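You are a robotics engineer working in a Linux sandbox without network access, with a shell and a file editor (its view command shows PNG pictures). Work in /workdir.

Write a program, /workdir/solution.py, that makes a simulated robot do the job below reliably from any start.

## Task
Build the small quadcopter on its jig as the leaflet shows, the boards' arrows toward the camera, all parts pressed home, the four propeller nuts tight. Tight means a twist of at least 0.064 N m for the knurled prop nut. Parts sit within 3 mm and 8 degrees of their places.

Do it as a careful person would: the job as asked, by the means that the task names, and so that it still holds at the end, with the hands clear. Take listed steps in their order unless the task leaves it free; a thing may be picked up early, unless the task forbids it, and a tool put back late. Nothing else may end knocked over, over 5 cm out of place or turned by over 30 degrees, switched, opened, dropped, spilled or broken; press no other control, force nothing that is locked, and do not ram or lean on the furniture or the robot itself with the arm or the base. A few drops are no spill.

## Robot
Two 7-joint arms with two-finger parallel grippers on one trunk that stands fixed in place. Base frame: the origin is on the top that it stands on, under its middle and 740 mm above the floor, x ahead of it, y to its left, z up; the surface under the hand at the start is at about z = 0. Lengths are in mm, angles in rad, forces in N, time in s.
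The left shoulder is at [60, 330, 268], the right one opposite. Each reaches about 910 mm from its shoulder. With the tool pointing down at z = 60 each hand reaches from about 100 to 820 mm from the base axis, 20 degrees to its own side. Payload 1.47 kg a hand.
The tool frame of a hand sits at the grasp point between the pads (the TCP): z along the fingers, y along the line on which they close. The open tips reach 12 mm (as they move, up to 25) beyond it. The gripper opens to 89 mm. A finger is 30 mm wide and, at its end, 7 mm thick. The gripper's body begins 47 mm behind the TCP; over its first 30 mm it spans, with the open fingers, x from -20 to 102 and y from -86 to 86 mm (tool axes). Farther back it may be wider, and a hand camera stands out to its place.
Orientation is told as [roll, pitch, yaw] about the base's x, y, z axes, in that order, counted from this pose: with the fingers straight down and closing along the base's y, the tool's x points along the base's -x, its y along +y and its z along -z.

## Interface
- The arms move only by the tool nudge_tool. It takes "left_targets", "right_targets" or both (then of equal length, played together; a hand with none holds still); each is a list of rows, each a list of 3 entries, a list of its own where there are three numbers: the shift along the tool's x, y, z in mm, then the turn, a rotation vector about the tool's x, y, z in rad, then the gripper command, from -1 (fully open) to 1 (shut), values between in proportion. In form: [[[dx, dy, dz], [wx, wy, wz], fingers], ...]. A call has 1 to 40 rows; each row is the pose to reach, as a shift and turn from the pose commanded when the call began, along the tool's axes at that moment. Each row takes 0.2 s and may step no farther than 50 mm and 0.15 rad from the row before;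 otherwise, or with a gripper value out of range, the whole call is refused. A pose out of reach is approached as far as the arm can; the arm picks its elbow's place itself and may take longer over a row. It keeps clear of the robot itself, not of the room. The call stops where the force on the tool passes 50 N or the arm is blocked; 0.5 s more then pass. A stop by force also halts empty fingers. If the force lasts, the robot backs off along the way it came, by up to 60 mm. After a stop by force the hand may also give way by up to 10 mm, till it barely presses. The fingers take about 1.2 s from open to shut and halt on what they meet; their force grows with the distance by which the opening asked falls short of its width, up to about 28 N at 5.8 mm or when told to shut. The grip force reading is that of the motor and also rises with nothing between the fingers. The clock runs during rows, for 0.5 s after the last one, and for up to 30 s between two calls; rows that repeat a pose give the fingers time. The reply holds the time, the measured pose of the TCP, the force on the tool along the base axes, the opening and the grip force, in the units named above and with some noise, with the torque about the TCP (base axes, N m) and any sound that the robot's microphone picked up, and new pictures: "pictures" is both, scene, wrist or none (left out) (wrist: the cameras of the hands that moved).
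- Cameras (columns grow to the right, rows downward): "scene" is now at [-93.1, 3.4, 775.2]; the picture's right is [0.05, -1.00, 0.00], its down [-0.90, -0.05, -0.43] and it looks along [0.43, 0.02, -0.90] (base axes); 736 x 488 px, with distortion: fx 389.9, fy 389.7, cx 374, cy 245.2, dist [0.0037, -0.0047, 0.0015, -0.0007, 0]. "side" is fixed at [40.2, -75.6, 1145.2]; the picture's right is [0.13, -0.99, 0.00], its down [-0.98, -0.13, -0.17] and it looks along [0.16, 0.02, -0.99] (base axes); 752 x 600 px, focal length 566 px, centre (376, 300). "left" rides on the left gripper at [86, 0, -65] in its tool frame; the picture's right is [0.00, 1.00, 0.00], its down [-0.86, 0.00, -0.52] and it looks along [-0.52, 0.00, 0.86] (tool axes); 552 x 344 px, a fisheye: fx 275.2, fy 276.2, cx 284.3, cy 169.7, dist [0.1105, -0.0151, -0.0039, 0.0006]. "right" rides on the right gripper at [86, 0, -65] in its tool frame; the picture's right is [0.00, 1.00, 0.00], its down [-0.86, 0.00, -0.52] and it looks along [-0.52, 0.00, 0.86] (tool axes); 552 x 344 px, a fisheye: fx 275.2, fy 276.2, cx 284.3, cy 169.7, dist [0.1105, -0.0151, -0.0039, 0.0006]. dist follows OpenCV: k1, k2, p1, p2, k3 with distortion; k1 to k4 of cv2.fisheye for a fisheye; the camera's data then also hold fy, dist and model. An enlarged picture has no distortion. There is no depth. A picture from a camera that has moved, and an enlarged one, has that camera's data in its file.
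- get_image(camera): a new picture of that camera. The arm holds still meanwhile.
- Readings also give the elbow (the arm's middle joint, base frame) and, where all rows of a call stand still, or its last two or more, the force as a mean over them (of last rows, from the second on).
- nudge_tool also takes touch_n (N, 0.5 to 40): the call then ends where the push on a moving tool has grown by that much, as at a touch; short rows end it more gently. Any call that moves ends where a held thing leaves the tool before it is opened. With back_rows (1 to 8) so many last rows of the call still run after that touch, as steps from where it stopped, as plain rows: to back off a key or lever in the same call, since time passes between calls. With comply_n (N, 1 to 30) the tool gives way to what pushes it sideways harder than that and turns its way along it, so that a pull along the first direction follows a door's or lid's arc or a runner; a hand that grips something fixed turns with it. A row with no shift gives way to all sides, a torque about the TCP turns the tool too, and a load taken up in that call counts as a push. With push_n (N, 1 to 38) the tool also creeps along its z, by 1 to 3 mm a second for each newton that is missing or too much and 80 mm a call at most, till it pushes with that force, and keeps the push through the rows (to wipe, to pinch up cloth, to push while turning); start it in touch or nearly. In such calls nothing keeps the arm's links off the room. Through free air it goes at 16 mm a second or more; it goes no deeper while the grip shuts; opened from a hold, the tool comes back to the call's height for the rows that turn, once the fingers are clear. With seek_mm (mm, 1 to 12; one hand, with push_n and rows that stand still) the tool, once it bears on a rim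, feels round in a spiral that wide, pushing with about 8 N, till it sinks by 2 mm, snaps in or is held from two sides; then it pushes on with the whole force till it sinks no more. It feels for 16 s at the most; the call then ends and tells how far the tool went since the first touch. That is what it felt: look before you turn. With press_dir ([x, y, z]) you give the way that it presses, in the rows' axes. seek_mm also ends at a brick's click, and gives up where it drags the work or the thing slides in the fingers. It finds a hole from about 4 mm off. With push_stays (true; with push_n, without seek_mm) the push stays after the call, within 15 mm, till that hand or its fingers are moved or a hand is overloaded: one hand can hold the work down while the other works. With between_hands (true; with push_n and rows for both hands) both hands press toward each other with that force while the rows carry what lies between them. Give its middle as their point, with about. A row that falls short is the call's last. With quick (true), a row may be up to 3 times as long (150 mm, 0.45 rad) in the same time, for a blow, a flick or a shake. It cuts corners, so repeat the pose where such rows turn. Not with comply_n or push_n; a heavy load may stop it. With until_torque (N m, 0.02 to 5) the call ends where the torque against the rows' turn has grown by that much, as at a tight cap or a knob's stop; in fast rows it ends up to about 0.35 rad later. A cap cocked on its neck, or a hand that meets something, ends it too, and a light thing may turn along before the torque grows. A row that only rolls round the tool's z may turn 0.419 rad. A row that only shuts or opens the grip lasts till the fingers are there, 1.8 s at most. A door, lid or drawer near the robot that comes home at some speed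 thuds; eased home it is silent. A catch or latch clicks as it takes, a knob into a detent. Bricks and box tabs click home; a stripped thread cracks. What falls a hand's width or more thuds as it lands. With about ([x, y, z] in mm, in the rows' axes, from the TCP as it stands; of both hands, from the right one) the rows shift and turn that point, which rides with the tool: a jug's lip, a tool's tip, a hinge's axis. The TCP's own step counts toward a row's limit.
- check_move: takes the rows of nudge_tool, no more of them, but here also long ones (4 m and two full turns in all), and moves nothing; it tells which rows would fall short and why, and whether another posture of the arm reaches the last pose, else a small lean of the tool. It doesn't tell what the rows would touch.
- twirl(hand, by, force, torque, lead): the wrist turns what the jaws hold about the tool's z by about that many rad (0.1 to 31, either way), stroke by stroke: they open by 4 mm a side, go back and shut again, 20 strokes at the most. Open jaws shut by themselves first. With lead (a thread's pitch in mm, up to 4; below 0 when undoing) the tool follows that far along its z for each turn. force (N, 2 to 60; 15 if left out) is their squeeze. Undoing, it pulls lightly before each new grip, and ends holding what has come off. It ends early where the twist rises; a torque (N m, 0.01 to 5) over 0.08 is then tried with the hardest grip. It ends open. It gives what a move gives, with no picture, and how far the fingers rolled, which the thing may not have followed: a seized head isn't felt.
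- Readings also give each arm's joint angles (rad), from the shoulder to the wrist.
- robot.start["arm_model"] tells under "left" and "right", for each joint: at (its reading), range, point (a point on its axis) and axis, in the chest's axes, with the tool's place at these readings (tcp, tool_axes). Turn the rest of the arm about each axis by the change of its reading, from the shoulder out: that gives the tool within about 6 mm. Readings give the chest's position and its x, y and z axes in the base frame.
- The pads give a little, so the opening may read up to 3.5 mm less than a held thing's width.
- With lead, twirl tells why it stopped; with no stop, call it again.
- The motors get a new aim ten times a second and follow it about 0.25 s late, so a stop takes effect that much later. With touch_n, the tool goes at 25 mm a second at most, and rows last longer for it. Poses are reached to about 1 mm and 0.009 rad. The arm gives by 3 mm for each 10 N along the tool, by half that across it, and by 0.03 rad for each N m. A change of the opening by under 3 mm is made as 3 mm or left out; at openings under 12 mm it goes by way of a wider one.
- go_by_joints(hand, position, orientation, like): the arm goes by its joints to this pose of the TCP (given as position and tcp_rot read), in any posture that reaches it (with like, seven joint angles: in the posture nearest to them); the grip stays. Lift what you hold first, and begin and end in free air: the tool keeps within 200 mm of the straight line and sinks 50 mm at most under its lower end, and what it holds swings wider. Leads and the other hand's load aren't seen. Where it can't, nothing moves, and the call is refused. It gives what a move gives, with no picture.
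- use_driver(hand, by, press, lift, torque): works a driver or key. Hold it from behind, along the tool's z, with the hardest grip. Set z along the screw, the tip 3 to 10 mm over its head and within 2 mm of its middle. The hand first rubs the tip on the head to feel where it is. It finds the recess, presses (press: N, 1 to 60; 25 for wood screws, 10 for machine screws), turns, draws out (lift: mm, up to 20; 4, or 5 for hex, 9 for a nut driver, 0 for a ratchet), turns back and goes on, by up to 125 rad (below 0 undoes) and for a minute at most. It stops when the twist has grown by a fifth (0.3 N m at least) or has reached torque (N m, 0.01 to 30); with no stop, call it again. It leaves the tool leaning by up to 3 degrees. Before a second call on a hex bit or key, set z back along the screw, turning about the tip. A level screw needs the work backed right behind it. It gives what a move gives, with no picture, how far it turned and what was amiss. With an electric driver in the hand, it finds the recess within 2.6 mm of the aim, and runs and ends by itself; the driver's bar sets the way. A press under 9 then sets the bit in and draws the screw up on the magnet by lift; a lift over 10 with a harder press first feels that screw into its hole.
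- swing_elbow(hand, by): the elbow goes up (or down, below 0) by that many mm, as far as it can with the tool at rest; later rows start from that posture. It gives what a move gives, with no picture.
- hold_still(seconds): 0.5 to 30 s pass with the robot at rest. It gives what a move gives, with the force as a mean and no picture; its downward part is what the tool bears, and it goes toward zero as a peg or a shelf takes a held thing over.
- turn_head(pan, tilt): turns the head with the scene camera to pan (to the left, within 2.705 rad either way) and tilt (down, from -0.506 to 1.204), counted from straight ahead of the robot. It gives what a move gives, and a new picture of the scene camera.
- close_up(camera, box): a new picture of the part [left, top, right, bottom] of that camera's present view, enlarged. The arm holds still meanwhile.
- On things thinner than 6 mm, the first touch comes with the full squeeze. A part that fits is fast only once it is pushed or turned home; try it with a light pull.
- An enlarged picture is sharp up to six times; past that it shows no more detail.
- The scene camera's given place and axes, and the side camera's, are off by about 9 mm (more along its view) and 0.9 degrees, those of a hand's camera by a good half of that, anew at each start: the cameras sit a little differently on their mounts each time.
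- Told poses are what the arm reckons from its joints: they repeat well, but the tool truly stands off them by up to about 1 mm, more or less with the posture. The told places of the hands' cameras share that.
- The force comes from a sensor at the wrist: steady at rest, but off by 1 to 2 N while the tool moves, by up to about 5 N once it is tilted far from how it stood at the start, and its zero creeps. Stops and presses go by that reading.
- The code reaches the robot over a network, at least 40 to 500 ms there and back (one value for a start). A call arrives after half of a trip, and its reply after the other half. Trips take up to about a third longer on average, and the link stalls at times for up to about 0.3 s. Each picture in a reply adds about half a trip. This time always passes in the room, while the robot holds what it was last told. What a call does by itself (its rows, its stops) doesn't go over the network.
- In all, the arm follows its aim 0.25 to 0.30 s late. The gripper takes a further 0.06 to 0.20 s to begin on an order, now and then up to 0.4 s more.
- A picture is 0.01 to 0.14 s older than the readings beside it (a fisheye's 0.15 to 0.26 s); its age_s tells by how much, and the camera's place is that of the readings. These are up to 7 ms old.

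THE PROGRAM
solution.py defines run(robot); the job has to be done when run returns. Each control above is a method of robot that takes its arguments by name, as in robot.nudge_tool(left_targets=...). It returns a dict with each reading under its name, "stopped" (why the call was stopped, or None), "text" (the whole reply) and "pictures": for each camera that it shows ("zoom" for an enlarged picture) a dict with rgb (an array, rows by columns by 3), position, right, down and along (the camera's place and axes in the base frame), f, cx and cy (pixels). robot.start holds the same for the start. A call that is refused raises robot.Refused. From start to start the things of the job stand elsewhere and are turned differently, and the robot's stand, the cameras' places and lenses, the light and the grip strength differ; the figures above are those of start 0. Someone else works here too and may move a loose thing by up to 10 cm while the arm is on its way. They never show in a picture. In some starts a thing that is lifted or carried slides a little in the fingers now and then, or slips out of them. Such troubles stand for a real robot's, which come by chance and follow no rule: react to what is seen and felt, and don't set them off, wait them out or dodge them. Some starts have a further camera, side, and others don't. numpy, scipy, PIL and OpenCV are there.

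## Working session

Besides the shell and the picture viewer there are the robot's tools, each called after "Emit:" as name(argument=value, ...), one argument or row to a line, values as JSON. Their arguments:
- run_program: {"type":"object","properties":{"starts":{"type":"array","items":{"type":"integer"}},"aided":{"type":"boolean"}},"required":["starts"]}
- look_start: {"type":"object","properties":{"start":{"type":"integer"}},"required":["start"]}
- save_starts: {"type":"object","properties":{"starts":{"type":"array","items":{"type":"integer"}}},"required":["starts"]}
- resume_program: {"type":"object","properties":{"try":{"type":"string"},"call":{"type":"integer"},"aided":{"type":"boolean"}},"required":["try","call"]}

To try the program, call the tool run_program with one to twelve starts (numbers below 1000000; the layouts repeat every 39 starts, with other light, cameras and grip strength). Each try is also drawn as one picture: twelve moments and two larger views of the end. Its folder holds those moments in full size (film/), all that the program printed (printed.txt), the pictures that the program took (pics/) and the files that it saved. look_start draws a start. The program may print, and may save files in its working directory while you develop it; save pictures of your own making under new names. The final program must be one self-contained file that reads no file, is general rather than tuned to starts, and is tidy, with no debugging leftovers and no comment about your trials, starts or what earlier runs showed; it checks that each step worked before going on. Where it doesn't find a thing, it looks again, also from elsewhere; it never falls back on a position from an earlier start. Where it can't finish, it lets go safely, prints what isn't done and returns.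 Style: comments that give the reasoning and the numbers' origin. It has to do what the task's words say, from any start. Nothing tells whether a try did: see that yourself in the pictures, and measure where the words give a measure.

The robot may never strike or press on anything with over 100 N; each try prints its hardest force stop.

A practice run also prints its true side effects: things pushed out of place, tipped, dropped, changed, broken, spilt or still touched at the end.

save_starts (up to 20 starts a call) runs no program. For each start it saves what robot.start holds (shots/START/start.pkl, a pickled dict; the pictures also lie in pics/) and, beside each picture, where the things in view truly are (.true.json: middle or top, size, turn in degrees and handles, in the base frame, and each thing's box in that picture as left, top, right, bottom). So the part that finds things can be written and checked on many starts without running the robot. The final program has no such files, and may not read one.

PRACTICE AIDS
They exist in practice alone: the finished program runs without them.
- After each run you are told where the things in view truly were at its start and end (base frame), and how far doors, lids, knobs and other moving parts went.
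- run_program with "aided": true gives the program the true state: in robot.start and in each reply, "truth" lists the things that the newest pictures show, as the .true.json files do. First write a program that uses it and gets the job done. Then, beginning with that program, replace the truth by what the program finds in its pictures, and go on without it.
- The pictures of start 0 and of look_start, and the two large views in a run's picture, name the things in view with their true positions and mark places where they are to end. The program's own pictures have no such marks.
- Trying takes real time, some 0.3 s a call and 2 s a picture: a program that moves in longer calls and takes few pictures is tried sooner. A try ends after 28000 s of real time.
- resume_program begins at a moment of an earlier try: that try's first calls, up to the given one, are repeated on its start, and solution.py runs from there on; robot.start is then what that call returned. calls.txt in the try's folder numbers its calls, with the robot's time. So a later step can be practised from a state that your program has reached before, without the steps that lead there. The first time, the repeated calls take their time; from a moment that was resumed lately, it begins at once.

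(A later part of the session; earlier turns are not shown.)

```bash
cd /workdir && cp solution.py v/solution_plain_033.py && grep -c "" solution.py && grep -n "hooks\|log(" solution.py | head
```

```text
2580
247:    ratios = np.log(soft[..., ::2] / soft[..., 1:2])
332:            soft = np.log(cv2.GaussianBlur(self.rgb, (0, 0), 0.4 + 0.45 * shrink) + 20)
858:        contrast = np.clip(-np.diff(np.log(blue / red), axis=1), -0.25, 0.25)
874:    light = np.log(colours.min(2) + 10)
892:        greenness = np.log(2 * green / (red + blue))
896:        return np.log(label / bands) / 0.35
```

Emit:
run_program(
  starts=[104,107,111,132,78,79,80,81,85,87],
)

```text
start 104: the program ran to its end; ended at 5001 s after 2058 calls; force stops 0; side effects: cq frame was pushed out of place; picture: runs/034_start104/film.png
truly, at the start (base frame, mm): speed control board middle [131.0, 198.0, 5.0], turned 102.0 degrees; flight control board middle [264.0, -292.0, 5.0], turned 164.0 degrees; video board middle [107.0, 93.0, 5.0], turned -58.0 degrees; orange propeller middle [418.0, -68.0, 20.0], turned -13.0 degrees; teal propeller middle [396.0, -166.0, 20.0], turned -13.0 degrees; orange propeller middle [385.0, -215.0, 20.0], turned -13.0 degrees; teal propeller middle [407.0, -117.0, 20.0], turned -13.0 degrees; camera middle [525.0, -209.0, 11.0], turned 44.0 degrees; receiver middle [203.0, -35.0, 6.0], turned -173.0 degrees; battery deck middle [554.0, 329.0, 7.0], turned -11.0 degrees; small battery middle [172.0, -222.0, 12.0], turned 34.0 degrees; antenna middle [202.0, -108.0, 7.0], turned -179.0 degrees; propeller guard middle [275.0, 289.0, 15.0], turned -105.0 degrees; knurled prop nut middle [450.0, -354.0, 7.0], turned -88.0 degrees; propeller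 guard middle [244.0, 476.0, 15.0], turned 40.0 degrees; knurled prop nut middle [83.0, -156.0, 7.0], turned 167.0 degrees
truly, at the end (base frame, mm): speed control board middle [285.0, -12.0, 26.0], turned -136.0 degrees; flight control board middle [285.0, -13.0, 35.0], turned -136.0 degrees; video board middle [285.0, -13.0, 44.0], turned -136.0 degrees; orange propeller middle [291.0, 76.0, 42.0], turned 43.0 degrees; teal propeller middle [197.0, -15.0, 39.0], turned 44.0 degrees; orange propeller middle [280.0, -101.0, 36.0], turned 47.0 degrees; teal propeller middle [374.0, -10.0, 39.0], turned 17.0 degrees; camera middle [237.0, 38.0, 30.0], turned -136.0 degrees; receiver middle [327.0, -56.0, 26.0], turned -136.0 degrees; battery deck middle [554.0, 329.0, 7.0], turned -11.0 degrees; small battery middle [172.0, -222.0, 12.0], turned 34.0 degrees; antenna middle [347.0, -77.0, 49.0], turned -106.0 degrees; propeller guard middle [197.0, -15.0, 33.0], turned -135.0 degrees; knurled prop nut middle [291.0, 76.0, 53.0], turned 79.0 degrees; propeller guard middle [280.0, -102.0, 30.0], turned -49.0 degrees; knurled prop nut middle [423.0, 197.0, 8.0], turned -151.0 degrees
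oking on: the nut cannot be made out.
Looking on: the nut is not where it was seen.
Looking on: the nut cannot be made out.
Looking on: the nut cannot be made out.
Looking on: the nut cannot be made out.
Looking on: the nut is not where it was seen.
Looking on: the nut cannot be made out.
Looking on: the nut is not where it was seen.
Looking on: the nut cannot be made out.
Looking on: the nut is not where it was seen.
Looking on: the nut is not where it was seen.
Looking on: the nut is not where it was seen.
Looking on: the nut is not where it was seen.
Looking on: the nut is not where it was seen.
Looking on: the nut is not where it was seen.
Looking on: the nut is not where it was seen.
Looking on: the nut is not where it was seen.
Looking on: the nut is not where it was seen.
Looking on: the nut is not where it was seen.
Looking on: the nut is not where it was seen.
Looking on: the nut is not where it was seen.
Looking on: the nut cannot be made out.
A patch of the table stays unseen: no hand camera gets there.
A patch of the table stays unseen: no hand camera gets there.
Trying another view: the left hand did not get through.
Trying another view: the left hand did not get through.
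Trying another view: the left hand did not get through.
Trying another view: the right hand did not get through.
Trying another view: the right hand did not get through.
Trying another view: the right hand did not get through.
Trying another view: the right hand did not get through.
A patch of the table stays unseen: no hand camera gets there.
A patch of the table stays unseen: no hand camera gets there.
Trying another view: the right hand did not get through.
Trying another view: the right hand did not get through.
Trying another view: the right hand did not get through.
Looking on: the nut cannot be made out.
Trying anew: the nut cannot be gripped.
Trying anew: the nut cannot be gripped.
Trying anew: the nut cannot be gripped.
Trying anew: the nut cannot be gripped.
Trying anew: the nut cannot be gripped.
Trying anew: the nut cannot be gripped.
Trying anew: the nut cannot be gripped.
Trying anew: the nut cannot be gripped.
Trying anew: the nut cannot be gripped.
Trying anew: the nut cannot be gripped.
Trying anew: the nut cannot be gripped.
Trying anew: the nut cannot be gripped.
Stopping, since the nut cannot be brought to its seat. Not done: nut at x -60, y -66 of the frame; nut at x -60, y 66 of the frame; deck at x 0, y 0 of the frame; battery at x 0, y 0 of the frame.

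start 107: the simulator could not run this start; take another

start 111: the simulator could not run this start; take another

start 132: the simulator could not run this start; take another

start 78: the program ran to its end; ended at 2322 s after 940 calls; force stops 0; side effects: none; picture: runs/034_start78/film.png
truly, at the start (base frame, mm): speed control board middle [58.0, -86.0, 5.0], turned -132.0 degrees; flight control board middle [64.0, -219.0, 5.0], turned 56.0 degrees; video board middle [180.0, -185.0, 5.0], turned 27.0 degrees; orange propeller middle [368.0, -204.0, 20.0], turned 7.0 degrees; teal propeller middle [381.0, -303.0, 20.0], turned 7.0 degrees; orange propeller middle [387.0, -353.0, 20.0], turned 7.0 degrees; teal propeller middle [374.0, -254.0, 20.0], turned 7.0 degrees; camera middle [274.0, 144.0, 11.0], turned 113.0 degrees; receiver middle [205.0, -15.0, 6.0], turned -14.0 degrees; battery deck middle [573.0, 241.0, 7.0], turned 2.0 degrees; small battery middle [391.0, -121.0, 12.0], turned 172.0 degrees; antenna middle [417.0, -432.0, 12.0], turned -65.0 degrees; propeller guard middle [174.0, 170.0, 15.0], turned -81.0 degrees; knurled prop nut middle [197.0, 43.0, 7.0], turned -115.0 degrees; propeller guard middle [288.0, 374.0, 15.0], turned 131.0 degrees; knurled prop nut middle [273.0, -215.0, 7.0], turned -170.0 degrees
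truly, at the end (base frame, mm): speed control board middle [345.0, 13.0, 29.0], turned -103.0 degrees; flight control board middle [345.0, 13.0, 38.0], turned -103.0 degrees; video board middle [345.0, 13.0, 47.0], turned -103.0 degrees; orange propeller middle [388.0, -64.0, 42.0], turned 79.0 degrees; teal propeller middle [418.0, 65.0, 42.0], turned -104.0 degrees; orange propeller middle [300.0, 91.0, 42.0], turned -100.0 degrees; teal propeller middle [271.0, -38.0, 42.0], turned 76.0 degrees; camera middle [276.0, 29.0, 32.0], turned -103.0 degrees; receiver middle [403.0, 0.0, 30.0], turned -103.0 degrees; battery deck middle [344.0, 13.0, 65.0], turned -103.0 degrees; small battery middle [344.0, 13.0, 74.0], turned -103.0 degrees; antenna middle [430.0, -6.0, 54.0], turned 137.0 degrees; propeller guard middle [300.0, 91.0, 36.0], turned -20.0 degrees; knurled prop nut middle [271.0, -38.0, 53.0], turned -119.0 degrees; propeller guard middle [388.0, -65.0, 36.0], turned 85.0 degrees; knurled prop nut middle [417.0, 64.0, 53.0], turned -165.0 degrees
Mounted: speed control board at x 0, y 0 of the frame.
Mounted: flight control board at x 0, y 0 of the frame.
Mounted: video board at x 0, y 0 of the frame.
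Trying anew: the left hand did not get through.
The receiver has fallen out of the fingers.
Mounted: receiver at x -60, y 0 of the frame.
Mounted: camera at x 66, y 0 of the frame.
Mounted: antenna at x -88, y 0 of the frame.
Mounted: guard at x 60, y 66 of the frame.
Mounted: guard at x 60, y -66 of the frame.
Mounted: guard at x -60, y -66 of the frame.
Mounted: guard at x -60, y 66 of the frame.
Mounted: teal propeller at x 60, y 66 of the frame.
Mounted: orange propeller at x 60, y -66 of the frame.
Mounted: teal propeller at x -60, y -66 of the frame.
Mounted: orange propeller at x -60, y 66 of the frame.
Mounted: nut at x 60, y 66 of the frame.
Mounted: nut at x 60, y -66 of the frame.
Mounted: nut at x -60, y -66 of the frame.
Mounted: nut at x -60, y 66 of the frame.
Mounted: deck at x 0, y 0 of the frame.
Mounted: battery at x 0, y 0 of the frame.

start 79: the simulator could not run this start; take another

start 80: the program ran to its end; ended at 4965 s after 2061 calls; force stops 0; side effects: cq nut2 is still touched; cq frame was dropped, not set down; picture: runs/034_start80/film.png
truly, at the start (base frame, mm): speed control board middle [267.0, -142.0, 5.0], turned -7.0 degrees; flight control board middle [128.0, -104.0, 5.0], turned -120.0 degrees; video board middle [149.0, -19.0, 5.0], turned 163.0 degrees; orange propeller middle [420.0, -191.0, 20.0], turned -3.0 degrees; teal propeller middle [415.0, -291.0, 20.0], turned -3.0 degrees; orange propeller middle [412.0, -341.0, 20.0], turned -3.0 degrees; teal propeller middle [417.0, -241.0, 20.0], turned -3.0 degrees; camera middle [241.0, -286.0, 11.0], turned 78.0 degrees; receiver middle [176.0, 67.0, 6.0], turned 50.0 degrees; battery deck middle [457.0, 199.0, 7.0], turned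 -11.0 degrees; small battery middle [475.0, -65.0, 12.0], turned -177.0 degrees; antenna middle [151.0, -259.0, 7.0], turned -15.0 degrees; propeller guard middle [331.0, 263.0, 15.0], turned 93.0 degrees; knurled prop nut middle [167.0, -222.0, 7.0], turned -99.0 degrees; propeller guard middle [206.0, 401.0, 15.0], turned -40.0 degrees; knurled prop nut middle [186.0, -148.0, 7.0], turned 149.0 degrees
truly, at the end (base frame, mm): speed control board middle [345.0, 13.0, 29.0], turned -103.0 degrees; flight control board middle [345.0, 13.0, 38.0], turned -103.0 degrees; video board middle [345.0, 13.0, 47.0], turned -103.0 degrees; orange propeller middle [301.0, 91.0, 42.0], turned -102.0 degrees; teal propeller middle [418.0, 64.0, 42.0], turned 75.0 degrees; orange propeller middle [388.0, -64.0, 42.0], turned 80.0 degrees; teal propeller middle [272.0, -38.0, 42.0], turned -104.0 degrees; camera middle [276.0, 29.0, 32.0], turned -103.0 degrees; receiver middle [403.0, 0.0, 30.0], turned -103.0 degrees; battery deck middle [457.0, 199.0, 7.0], turned -11.0 degrees; small battery middle [475.0, -65.0, 12.0], turned -177.0 degrees; antenna middle [430.0, -7.0, 54.0], turned 168.0 degrees; propeller guard middle [388.0, -65.0, 36.0], turned 76.0 degrees; knurled prop nut middle [418.0, 64.0, 53.0], turned 153.0 degrees; propeller guard middle [301.0, 91.0, 36.0], turned 77.0 degrees; knurled prop nut middle [271.0, -38.0, 53.0], turned 153.0 degrees
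ing another view: the right hand's camera cannot make out the frame.
Trying another view: the right hand's camera cannot make out the frame.
A patch of the table stays unseen: no hand camera gets there.
Trying another view: the right hand's camera cannot make out the frame.
Trying another view: the right hand's camera cannot make out the frame.
Trying another view: the right hand's camera cannot make out the frame.
Trying another view: the right hand's camera cannot make out the frame.
A patch of the table stays unseen: no hand camera gets there.
Looking on: the speed control board cannot be made out.
Looking on: the speed control board cannot be made out.
The speed control board did not go down; leading it on anew.
The speed control board did not go down; leading it on anew.
The speed control board did not go down; leading it on anew.
Mounted: speed control board at x 0, y 0 of the frame.
Mounted: flight control board at x 0, y 0 of the frame.
Mounted: video board at x 0, y 0 of the frame.
Mounted: receiver at x -60, y 0 of the frame.
Mounted: camera at x 66, y 0 of the frame.
Mounted: antenna at x -88, y 0 of the frame.
Mounted: guard at x 60, y 66 of the frame.
Trying anew: the guard has moved.
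Looking on: the guard is not where it was seen.
Looking on: the guard is not where it was seen.
Looking on: the guard is not where it was seen.
Trying anew: the guard was stopped on its way down.
Looking on: the guard is not where it was seen.
Looking on: the guard is not where it was seen.
Looking on: the guard is not where it was seen.
Looking on: the guard is not where it was seen.
Mounted: guard at x 60, y -66 of the frame.
Looking on: the guard is not where it was seen.
Looking on: the guard is not where it was seen.
Mounted: guard at x -60, y -66 of the frame.
Mounted: guard at x -60, y 66 of the frame.
Mounted: teal propeller at x 60, y 66 of the frame.
Mounted: orange propeller at x 60, y -66 of the frame.
Mounted: teal propeller at x -60, y -66 of the frame.
Mounted: orange propeller at x -60, y 66 of the frame.
Mounted: nut at x 60, y 66 of the frame.
Mounted: nut at x 60, y -66 of the frame.
Mounted: nut at x -60, y -66 of the frame.
Looking on: the nut is not where it was seen.
Trying anew: the left hand was stopped on its way up.
Stopping, since the left hand did not get through. Not done: nut at x -60, y 66 of the frame; deck at x 0, y 0 of the frame; battery at x 0, y 0 of the frame.
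The hand is not parked, since the left hand did not get through.

start 81: the simulator could not run this start; take another

start 85: the program ran to its end; ended at 1928 s after 882 calls; force stops 0; side effects: none; picture: runs/034_start85/film.png
truly, at the start (base frame, mm): speed control board middle [330.0, 26.0, 5.0], turned -38.0 degrees; flight control board middle [89.0, 58.0, 5.0], turned 139.0 degrees; video board middle [139.0, -113.0, 5.0], turned -77.0 degrees; orange propeller middle [422.0, 91.0, 20.0], turned 4.0 degrees; teal propeller middle [428.0, -9.0, 20.0], turned 4.0 degrees; orange propeller middle [431.0, -59.0, 20.0], turned 4.0 degrees; teal propeller middle [425.0, 41.0, 20.0], turned 4.0 degrees; camera middle [206.0, 88.0, 11.0], turned 103.0 degrees; receiver middle [245.0, 176.0, 6.0], turned -47.0 degrees; battery deck middle [601.0, 473.0, 7.0], turned -13.0 degrees; small battery middle [531.0, 246.0, 12.0], turned -174.0 degrees; antenna middle [340.0, -25.0, 7.0], turned 100.0 degrees; propeller guard middle [232.0, 367.0, 15.0], turned 1.0 degrees; knurled prop nut middle [226.0, 11.0, 7.0], turned 106.0 degrees; propeller guard middle [315.0, 580.0, 15.0], turned 26.0 degrees; knurled prop nut middle [210.0, -113.0, 7.0], turned -92.0 degrees
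truly, at the end (base frame, mm): speed control board middle [395.0, 263.0, 29.0], turned -103.0 degrees; flight control board middle [395.0, 263.0, 38.0], turned -103.0 degrees; video board middle [395.0, 263.0, 47.0], turned -103.0 degrees; orange propeller middle [351.0, 340.0, 42.0], turned 79.0 degrees; teal propeller middle [322.0, 212.0, 42.0], turned 76.0 degrees; orange propeller middle [439.0, 186.0, 42.0], turned 79.0 degrees; teal propeller middle [468.0, 315.0, 42.0], turned 75.0 degrees; camera middle [326.0, 279.0, 32.0], turned -103.0 degrees; receiver middle [454.0, 250.0, 30.0], turned 77.0 degrees; battery deck middle [395.0, 263.0, 65.0], turned 77.0 degrees; small battery middle [395.0, 263.0, 74.0], turned 77.0 degrees; antenna middle [481.0, 244.0, 54.0], turned 166.0 degrees; propeller guard middle [468.0, 315.0, 36.0], turned 70.0 degrees; knurled prop nut middle [351.0, 341.0, 53.0], turned 110.0 degrees; propeller guard middle [439.0, 186.0, 36.0], turned -100.0 degrees; knurled prop nut middle [468.0, 315.0, 53.0], turned -35.0 degrees
Mounted: speed control board at x 0, y 0 of the frame.
Trying anew: the flight control board has slipped out.
The flight control board has fallen out of the fingers.
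Mounted: flight control board at x 0, y 0 of the frame.
Mounted: video board at x 0, y 0 of the frame.
Trying anew: the receiver has moved.
Looking on: the receiver is not where it was seen.
Mounted: receiver at x -60, y 0 of the frame.
Mounted: camera at x 66, y 0 of the frame.
Mounted: antenna at x -88, y 0 of the frame.
Mounted: guard at x 60, y 66 of the frame.
The guard did not go down; leading it on anew.
Mounted: guard at x 60, y -66 of the frame.
Mounted: guard at x -60, y -66 of the frame.
Mounted: guard at x -60, y 66 of the frame.
Mounted: teal propeller at x 60, y 66 of the frame.
Mounted: orange propeller at x 60, y -66 of the frame.
Mounted: teal propeller at x -60, y -66 of the frame.
Mounted: orange propeller at x -60, y 66 of the frame.
Mounted: nut at x 60, y 66 of the frame.
Mounted: nut at x 60, y -66 of the frame.
Mounted: nut at x -60, y -66 of the frame.
Mounted: nut at x -60, y 66 of the frame.
Mounted: deck at x 0, y 0 of the frame.
Mounted: battery at x 0, y 0 of the frame.

start 87: the program ran to its end; ended at 2405 s after 1121 calls; force stops 0; side effects: none; picture: runs/034_start87/film.png
truly, at the start (base frame, mm): speed control board middle [125.0, -91.0, 5.0], turned 113.0 degrees; flight control board middle [291.0, -79.0, 5.0], turned 82.0 degrees; video board middle [203.0, -110.0, 5.0], turned -154.0 degrees; orange propeller middle [440.0, 33.0, 20.0], turned -3.0 degrees; teal propeller middle [435.0, -67.0, 20.0], turned -3.0 degrees; orange propeller middle [433.0, -117.0, 20.0], turned -3.0 degrees; teal propeller middle [438.0, -17.0, 20.0], turned -3.0 degrees; camera middle [59.0, 116.0, 11.0], turned -8.0 degrees; receiver middle [218.0, 22.0, 6.0], turned -53.0 degrees; battery deck middle [632.0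, 509.0, 7.0], turned -3.0 degrees; small battery middle [416.0, 113.0, 12.0], turned 178.0 degrees; antenna middle [332.0, 103.0, 7.0], turned -169.0 degrees; propeller guard middle [264.0, 441.0, 15.0], turned 156.0 degrees; knurled prop nut middle [326.0, 3.0, 7.0], turned -135.0 degrees; propeller guard middle [309.0, 578.0, 15.0], turned 95.0 degrees; knurled prop nut middle [280.0, 112.0, 7.0], turned 90.0 degrees
truly, at the end (base frame, mm): speed control board middle [395.0, 263.0, 29.0], turned -103.0 degrees; flight control board middle [395.0, 263.0, 38.0], turned -103.0 degrees; video board middle [395.0, 263.0, 47.0], turned -103.0 degrees; orange propeller middle [438.0, 185.0, 42.0], turned 78.0 degrees; teal propeller middle [322.0, 212.0, 42.0], turned 75.0 degrees; orange propeller middle [351.0, 341.0, 42.0], turned 78.0 degrees; teal propeller middle [468.0, 314.0, 42.0], turned 76.0 degrees; camera middle [326.0, 279.0, 32.0], turned -103.0 degrees; receiver middle [453.0, 250.0, 30.0], turned 77.0 degrees; battery deck middle [395.0, 263.0, 65.0], turned 77.0 degrees; small battery middle [395.0, 263.0, 74.0], turned 77.0 degrees; antenna middle [481.0, 244.0, 54.0], turned 168.0 degrees; propeller guard middle [439.0, 186.0, 36.0], turned 168.0 degrees; knurled prop nut middle [322.0, 212.0, 53.0], turned -132.0 degrees; propeller guard middle [468.0, 314.0, 36.0], turned 80.0 degrees; knurled prop nut middle [351.0, 341.0, 53.0], turned 101.0 degrees
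Mounted: speed control board at x 0, y 0 of the frame.
Mounted: flight control board at x 0, y 0 of the frame.
Mounted: video board at x 0, y 0 of the frame.
Trying anew: the receiver has moved.
Looking on: the receiver is not where it was seen.
Looking on: the receiver is not where it was seen.
Mounted: receiver at x -60, y 0 of the frame.
Mounted: camera at x 66, y 0 of the frame.
The antenna did not go down; leading it on anew.
Mounted: antenna at x -88, y 0 of the frame.
Mounted: guard at x 60, y 66 of the frame.
Mounted: guard at x 60, y -66 of the frame.
Mounted: guard at x -60, y -66 of the frame.
Mounted: guard at x -60, y 66 of the frame.
Mounted: teal propeller at x 60, y 66 of the frame.
Mounted: orange propeller at x 60, y -66 of the frame.
Mounted: teal propeller at x -60, y -66 of the frame.
Mounted: orange propeller at x -60, y 66 of the frame.
Mounted: nut at x 60, y 66 of the frame.
Mounted: nut at x 60, y -66 of the frame.
Mounted: nut at x -60, y -66 of the frame.
Mounted: nut at x -60, y 66 of the frame.
Trying anew: the left hand did not get through.
The deck has fallen out of the fingers.
Looking on: the deck cannot be made out.
Looking on: the deck cannot be made out.
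Looking on: the deck cannot be made out.
Mounted: deck at x 0, y 0 of the frame.
Mounted: battery at x 0, y 0 of the frame.
```

```bash
cd /workdir && ls runs | tail -12 && free -m && ls -la --time-style=full-iso runs/034_start*/printed.txt runs/034_start*/calls.txt runs/033* 2>/dev/null | head -40; head -c 5000 runs/034_start104/printed.txt
```

```text
032_start96
032_start98
034_start104
034_start107
034_start111
034_start132
034_start78
034_start79
034_start80
034_start81
034_start85
034_start87
               total        used        free      shared  buff/cache   available
Mem:            3984         475        2847          13         906        3509
Swap:              0           0           0
-rw-r--r-- 1 agent agent 48841 1970-01-01 00:00:00.000000000 +0000 runs/034_start104/calls.txt
-rw-r--r-- 1 agent agent  5687 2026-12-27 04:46:42.176223635 +0000 runs/034_start104/printed.txt
-rw-r--r-- 1 agent agent   675 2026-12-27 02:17:02.008626924 +0000 runs/034_start107/printed.txt
-rw-r--r-- 1 agent agent   433 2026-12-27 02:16:42.984627779 +0000 runs/034_start111/printed.txt
-rw-r--r-- 1 agent agent   506 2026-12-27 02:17:15.236626330 +0000 runs/034_start132/printed.txt
-rw-r--r-- 1 agent agent 21676 1970-01-01 00:00:00.000000000 +0000 runs/034_start78/calls.txt
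-rw-r--r-- 1 agent agent  1027 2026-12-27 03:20:37.896455557 +0000 runs/034_start78/printed.txt
-rw-r--r-- 1 agent agent   431 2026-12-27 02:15:45.084698124 +0000 runs/034_start79/printed.txt
-rw-r--r-- 1 agent agent 49653 1970-01-01 00:00:00.000000000 +0000 runs/034_start80/calls.txt
-rw-r--r-- 1 agent agent  6169 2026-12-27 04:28:03.508273873 +0000 runs/034_start80/printed.txt
-rw-r--r-- 1 agent agent   292 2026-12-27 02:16:40.712627881 +0000 runs/034_start81/printed.txt
-rw-r--r-- 1 agent agent 20119 1970-01-01 00:00:00.000000000 +0000 runs/034_start85/calls.txt
-rw-r--r-- 1 agent agent  1181 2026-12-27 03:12:10.736478333 +0000 runs/034_start85/printed.txt
-rw-r--r-- 1 agent agent 25795 1970-01-01 00:00:00.000000000 +0000 runs/034_start87/calls.txt
-rw-r--r-- 1 agent agent  1334 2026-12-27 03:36:47.060412033 +0000 runs/034_start87/printed.txt
Mounted: speed control board at x 0, y 0 of the frame.
Mounted: flight control board at x 0, y 0 of the frame.
Trying anew: the left hand did not get through.
The video board has fallen out of the fingers.
Trying anew: the left arm cannot get down to the video board.
Trying anew: the left arm cannot get down to the video board.
Trying anew: the right hand did not get through.
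Trying anew: the video board has moved.
Looking on: the video board cannot be made out.
Mounted: video board at x 0, y 0 of the frame.
Mounted: receiver at x -60, y 0 of the frame.
Trying anew: the right hand did not get through.
The camera has fallen out of the fingers.
Mounted: camera at x 66, y 0 of the frame.
Mounted: antenna at x -88, y 0 of the frame.
Mounted: guard at x 60, y 66 of the frame.
Mounted: guard at x 60, y -66 of the frame.
Looking on: the guard is not where it was seen.
Mounted: guard at x -60, y -66 of the frame.
Mounted: guard at x -60, y 66 of the frame.
Mounted: teal propeller at x 60, y 66 of the frame.
Mounted: orange propeller at x 60, y -66 of the frame.
Mounted: teal propeller at x -60, y -66 of the frame.
Mounted: orange propeller at x -60, y 66 of the frame.
Mounted: nut at x 60, y 66 of the frame.
Mounted: nut at x 60, y -66 of the frame.
The nut did not go down; leading it on anew.
Trying anew: the nut has slipped out.
The nut has fallen out of the fingers.
Looking on: the nut cannot be made out.
Looking on: the nut cannot be made out.
Looking on: the nut cannot be made out.
Looking on: the nut cannot be made out.
Looking on: the nut cannot be made out.
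Looking on: the nut cannot be made out.
Looking on: the nut cannot be made out.
Looking on: the nut cannot be made out.
Looking on: the nut cannot be made out.
Looking on: the nut cannot be made out.
Looking on: the nut cannot be made out.
Looking on: the nut cannot be made out.
Looking on: the nut cannot be made out.
Looking on: the nut cannot be made out.
Looking on: the nut cannot be made out.
Looking on: the nut cannot be made out.
Looking on: the nut cannot be made out.
Looking on: the nut cannot be made out.
Looking on: the nut cannot be made out.
Looking on: the nut cannot be made out.
Looking on: the nut cannot be made out.
Looking on: the nut cannot be made out.
Looking on: the nut cannot be made out.
Looking on: the nut cannot be made out.
Looking on: the nut cannot be made out.
Trying anew: the nut has slipped out.
The nut has fallen out of the fingers.
Looking on: the nut cannot be made out.
Looking on: the nut cannot be made out.
Looking on: the nut cannot be made out.
Looking on: the nut cannot be made out.
Looking on: the nut cannot be made out.
Trying anew: the right hand did not get through.
The nut has fallen out of the fingers.
Looking on: the nut cannot be made out.
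Looking on: the nut cannot be made out.
Trying anew: the nut has slipped out.
The nut has fallen out of the fingers.
Looking on: the nut cannot be made out.
Looking on: the nut cannot be made out.
Trying anew: the fingers met something beside the nut.
Trying anew: the fingers met something beside the nut.
Trying anew: the right hand did not get through.
Looking on: the nut cannot be made out.
Looking on: the nut cannot be made out.
Looking on: the nut is not where it was seen.
Looking on: the nut cannot be made out.
Looking on: the nut cannot be made out.
Looking on: the nut cannot be made out.
Looking on: the nut is not where it was seen.
Looking on: the nut cannot be made out.
Looking on: the nut is not where it was seen.
Looking on: the nut cannot be made out.
Looking on: the nut is not where it was seen.
Looking on: the nut is not where it was seen.
Looking on: the nut is not where it was seen.
Looking on: the nut is not where it was seen.
Looking on: the nut is not where it was seen.
Looking on: the nut is not where it was seen.
Looking on: the nut is not where it was seen.
Looking on: the nut is not where it was seen.
Looking on: the nut is not where it was seen.
Looking on: the nut is not where it was seen.
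Looking on: the nut is not where it was seen.
Looking on: the nut is not where it was seen.
Looking on: the nut cannot be made out.
A patch of the table stays unseen: no hand camera gets there.
A patch of the table stays unseen: no hand camera gets there.
Trying another view: the left hand did not get through.
Trying another view: the left hand did not get through.
Trying another view: the left hand did not get through.
Trying another view: the right hand did not get through.
Trying another view: the right hand did not get through.
Trying another view: the right hand did not get through.
Trying another view: the right hand did not get through.
A patch of the table stays unseen: no hand camera gets there.
A patch of the table stays unseen: no hand camera gets there.
Trying another view: the right hand did not get through.
Trying another view: the right hand did not get through.
Trying another view: the right hand did not get through.
Looking on: the nut cannot be 
```

View /workdir/runs/034_start104/film.png

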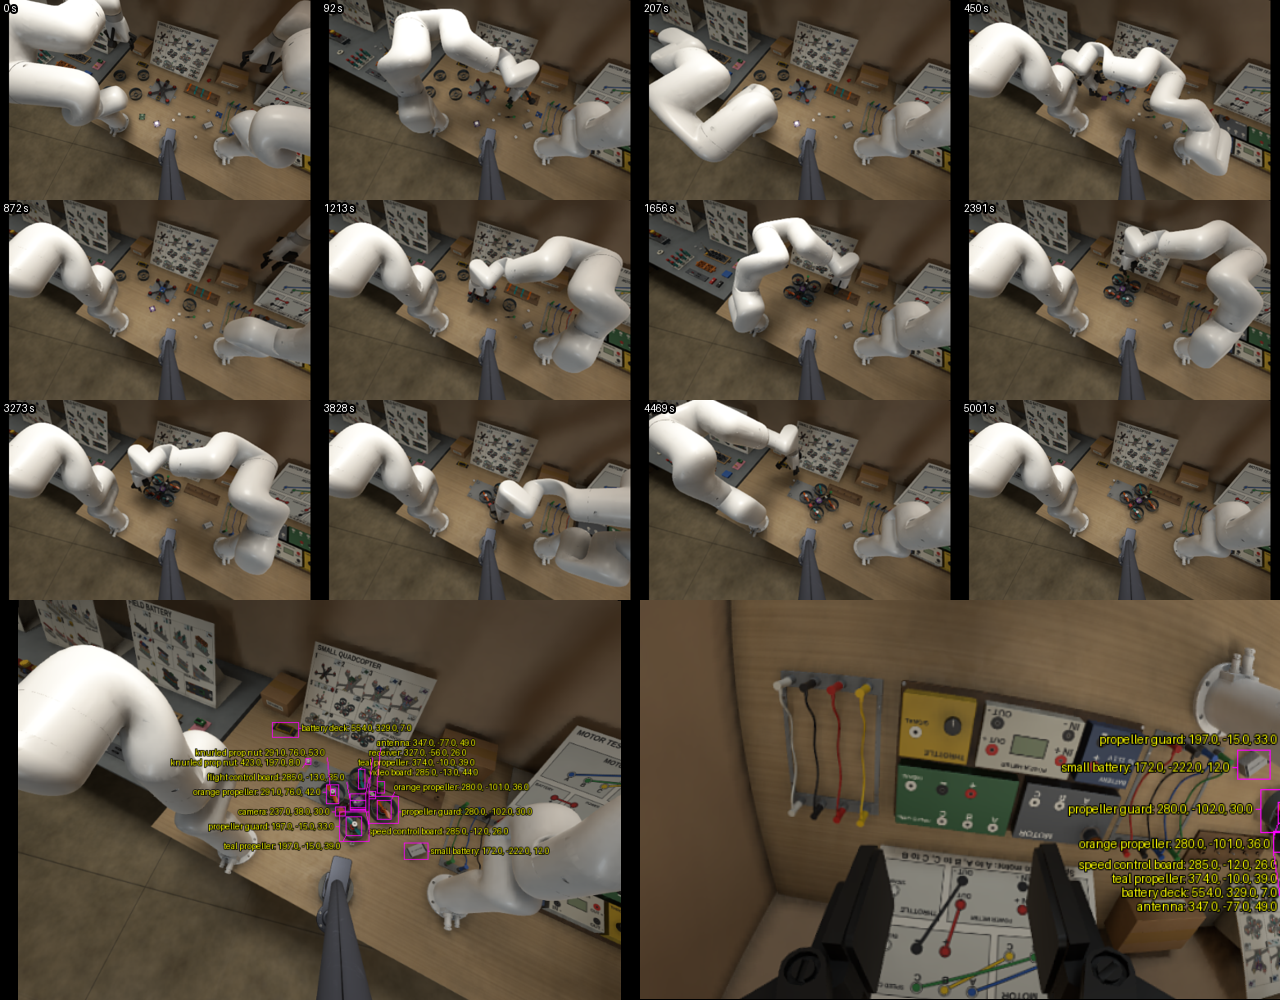

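View /workdir/runs/034_start80/film.png

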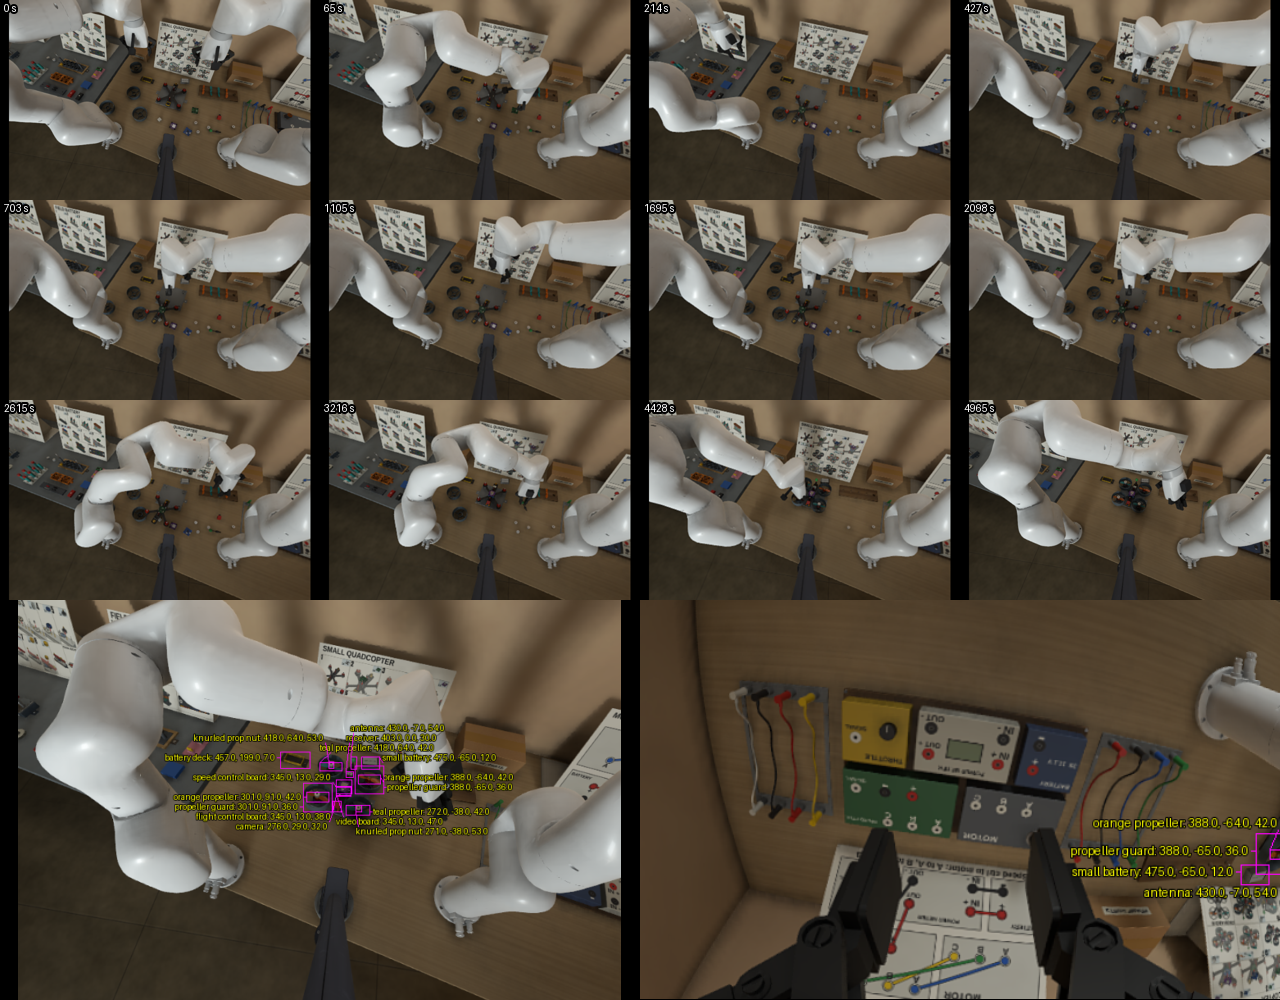

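```bash
cd /workdir && for s in 107 111 132 79 81; do echo "== $s"; cat runs/034_start$s/printed.txt; ls runs/034_start$s; done; echo; head -c 4200 runs/034_start80/printed.txt | uniq -c; ls runs/034_start80 runs/034_start80/film; ls runs/034_start80/pics | wc -l
```

```text
== 107
Trying another view: the right hand did not get through.
Trying another view: the right hand did not get through.
Mounted: speed control board at x 0, y 0 of the frame.
Mounted: flight control board at x 0, y 0 of the frame.
Mounted: video board at x 0, y 0 of the frame.
The receiver did not go down; leading it on anew.
The receiver did not go down; leading it on anew.
The receiver did not go down; leading it on anew.
The receiver did not go down; leading it on anew.
The receiver did not go down; leading it on anew.
The receiver did not go down; leading it on anew.
Trying anew: the receiver does not go onto its seat.
The receiver did not go down; leading it on anew.
pics
printed.txt
solution.py
== 111
Mounted: speed control board at x 0, y 0 of the frame.
Mounted: flight control board at x 0, y 0 of the frame.
Trying anew: the video board has slipped out.
The video board has fallen out of the fingers.
Mounted: video board at x 0, y 0 of the frame.
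Mounted: receiver at x -60, y 0 of the frame.
The camera did not go down; leading it on anew.
Mounted: camera at x 66, y 0 of the frame.
Mounted: antenna at x -88, y 0 of the frame.
pics
printed.txt
solution.py
== 132
Mounted: speed control board at x 0, y 0 of the frame.
Mounted: flight control board at x 0, y 0 of the frame.
Mounted: video board at x 0, y 0 of the frame.
Mounted: receiver at x -60, y 0 of the frame.
Mounted: camera at x 66, y 0 of the frame.
Mounted: antenna at x -88, y 0 of the frame.
Mounted: guard at x 60, y 66 of the frame.
Mounted: guard at x 60, y -66 of the frame.
Trying anew: the guard has moved.
Looking on: the guard is not where it was seen.
Mounted: guard at x -60, y -66 of the frame.
pics
printed.txt
solution.py
== 79
Mounted: speed control board at x 0, y 0 of the frame.
Mounted: flight control board at x 0, y 0 of the frame.
Mounted: video board at x 0, y 0 of the frame.
Mounted: receiver at x -60, y 0 of the frame.
The camera did not go down; leading it on anew.
The camera did not go down; leading it on anew.
Mounted: camera at x 66, y 0 of the frame.
Mounted: antenna at x -88, y 0 of the frame.
Mounted: guard at x 60, y 66 of the frame.
pics
printed.txt
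solution.py
== 81
Mounted: speed control board at x 0, y 0 of the frame.
Mounted: flight control board at x 0, y 0 of the frame.
Mounted: video board at x 0, y 0 of the frame.
Mounted: receiver at x -60, y 0 of the frame.
Mounted: camera at x 66, y 0 of the frame.
Mounted: antenna at x -88, y 0 of the frame.
pics
printed.txt
solution.py

      1 Trying anew: the speed control board has slipped out.
      1 The speed control board has fallen out of the fingers.
      4 Looking on: the speed control board cannot be made out.
      4 Trying another view: the right hand's camera cannot make out the frame.
      1 Looking on: no hand camera gets there.
      4 Trying another view: the right hand's camera cannot make out the frame.
      1 A patch of the table stays unseen: no hand camera gets there.
      4 Trying another view: the right hand's camera cannot make out the frame.
      1 A patch of the table stays unseen: no hand camera gets there.
      4 Trying another view: the right hand's camera cannot make out the frame.
      1 A patch of the table stays unseen: no hand camera gets there.
      4 Trying another view: the right hand's camera cannot make out the frame.
      2 A patch of the table stays unseen: no hand camera gets there.
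      4 Trying another view: the right hand's camera cannot make out the frame.
      1 A patch of the table stays unseen: no hand camera gets there.
      4 Trying another view: the right hand's camera cannot make out the frame.
      1 A patch of the table stays unseen: no hand camera gets there.
      4 Trying another view: the right hand's camera cannot make out the frame.
      1 A patch of the table stays unseen: no hand camera gets there.
      4 Trying another view: the right hand's camera cannot make out the frame.
      1 A patch of the table stays unseen: no hand camera gets there.
      4 Trying another view: the right hand's camera cannot make out the frame.
      1 A patch of the table stays unseen: no hand camera gets there.
      4 Trying another view: the right hand's camera cannot make out the frame.
      1 A patch of the table stays unseen: no ha
runs/034_start80:
calls.txt
film
film.png
pics
printed.txt
solution.py

runs/034_start80/film:
00_0s.png
01_65s.png
02_214s.png
03_427s.png
04_703s.png
05_1105s.png
06_1695s.png
07_2098s.png
08_2615s.png
09_3216s.png
10_4428s.png
11_4965s.png
1244
```

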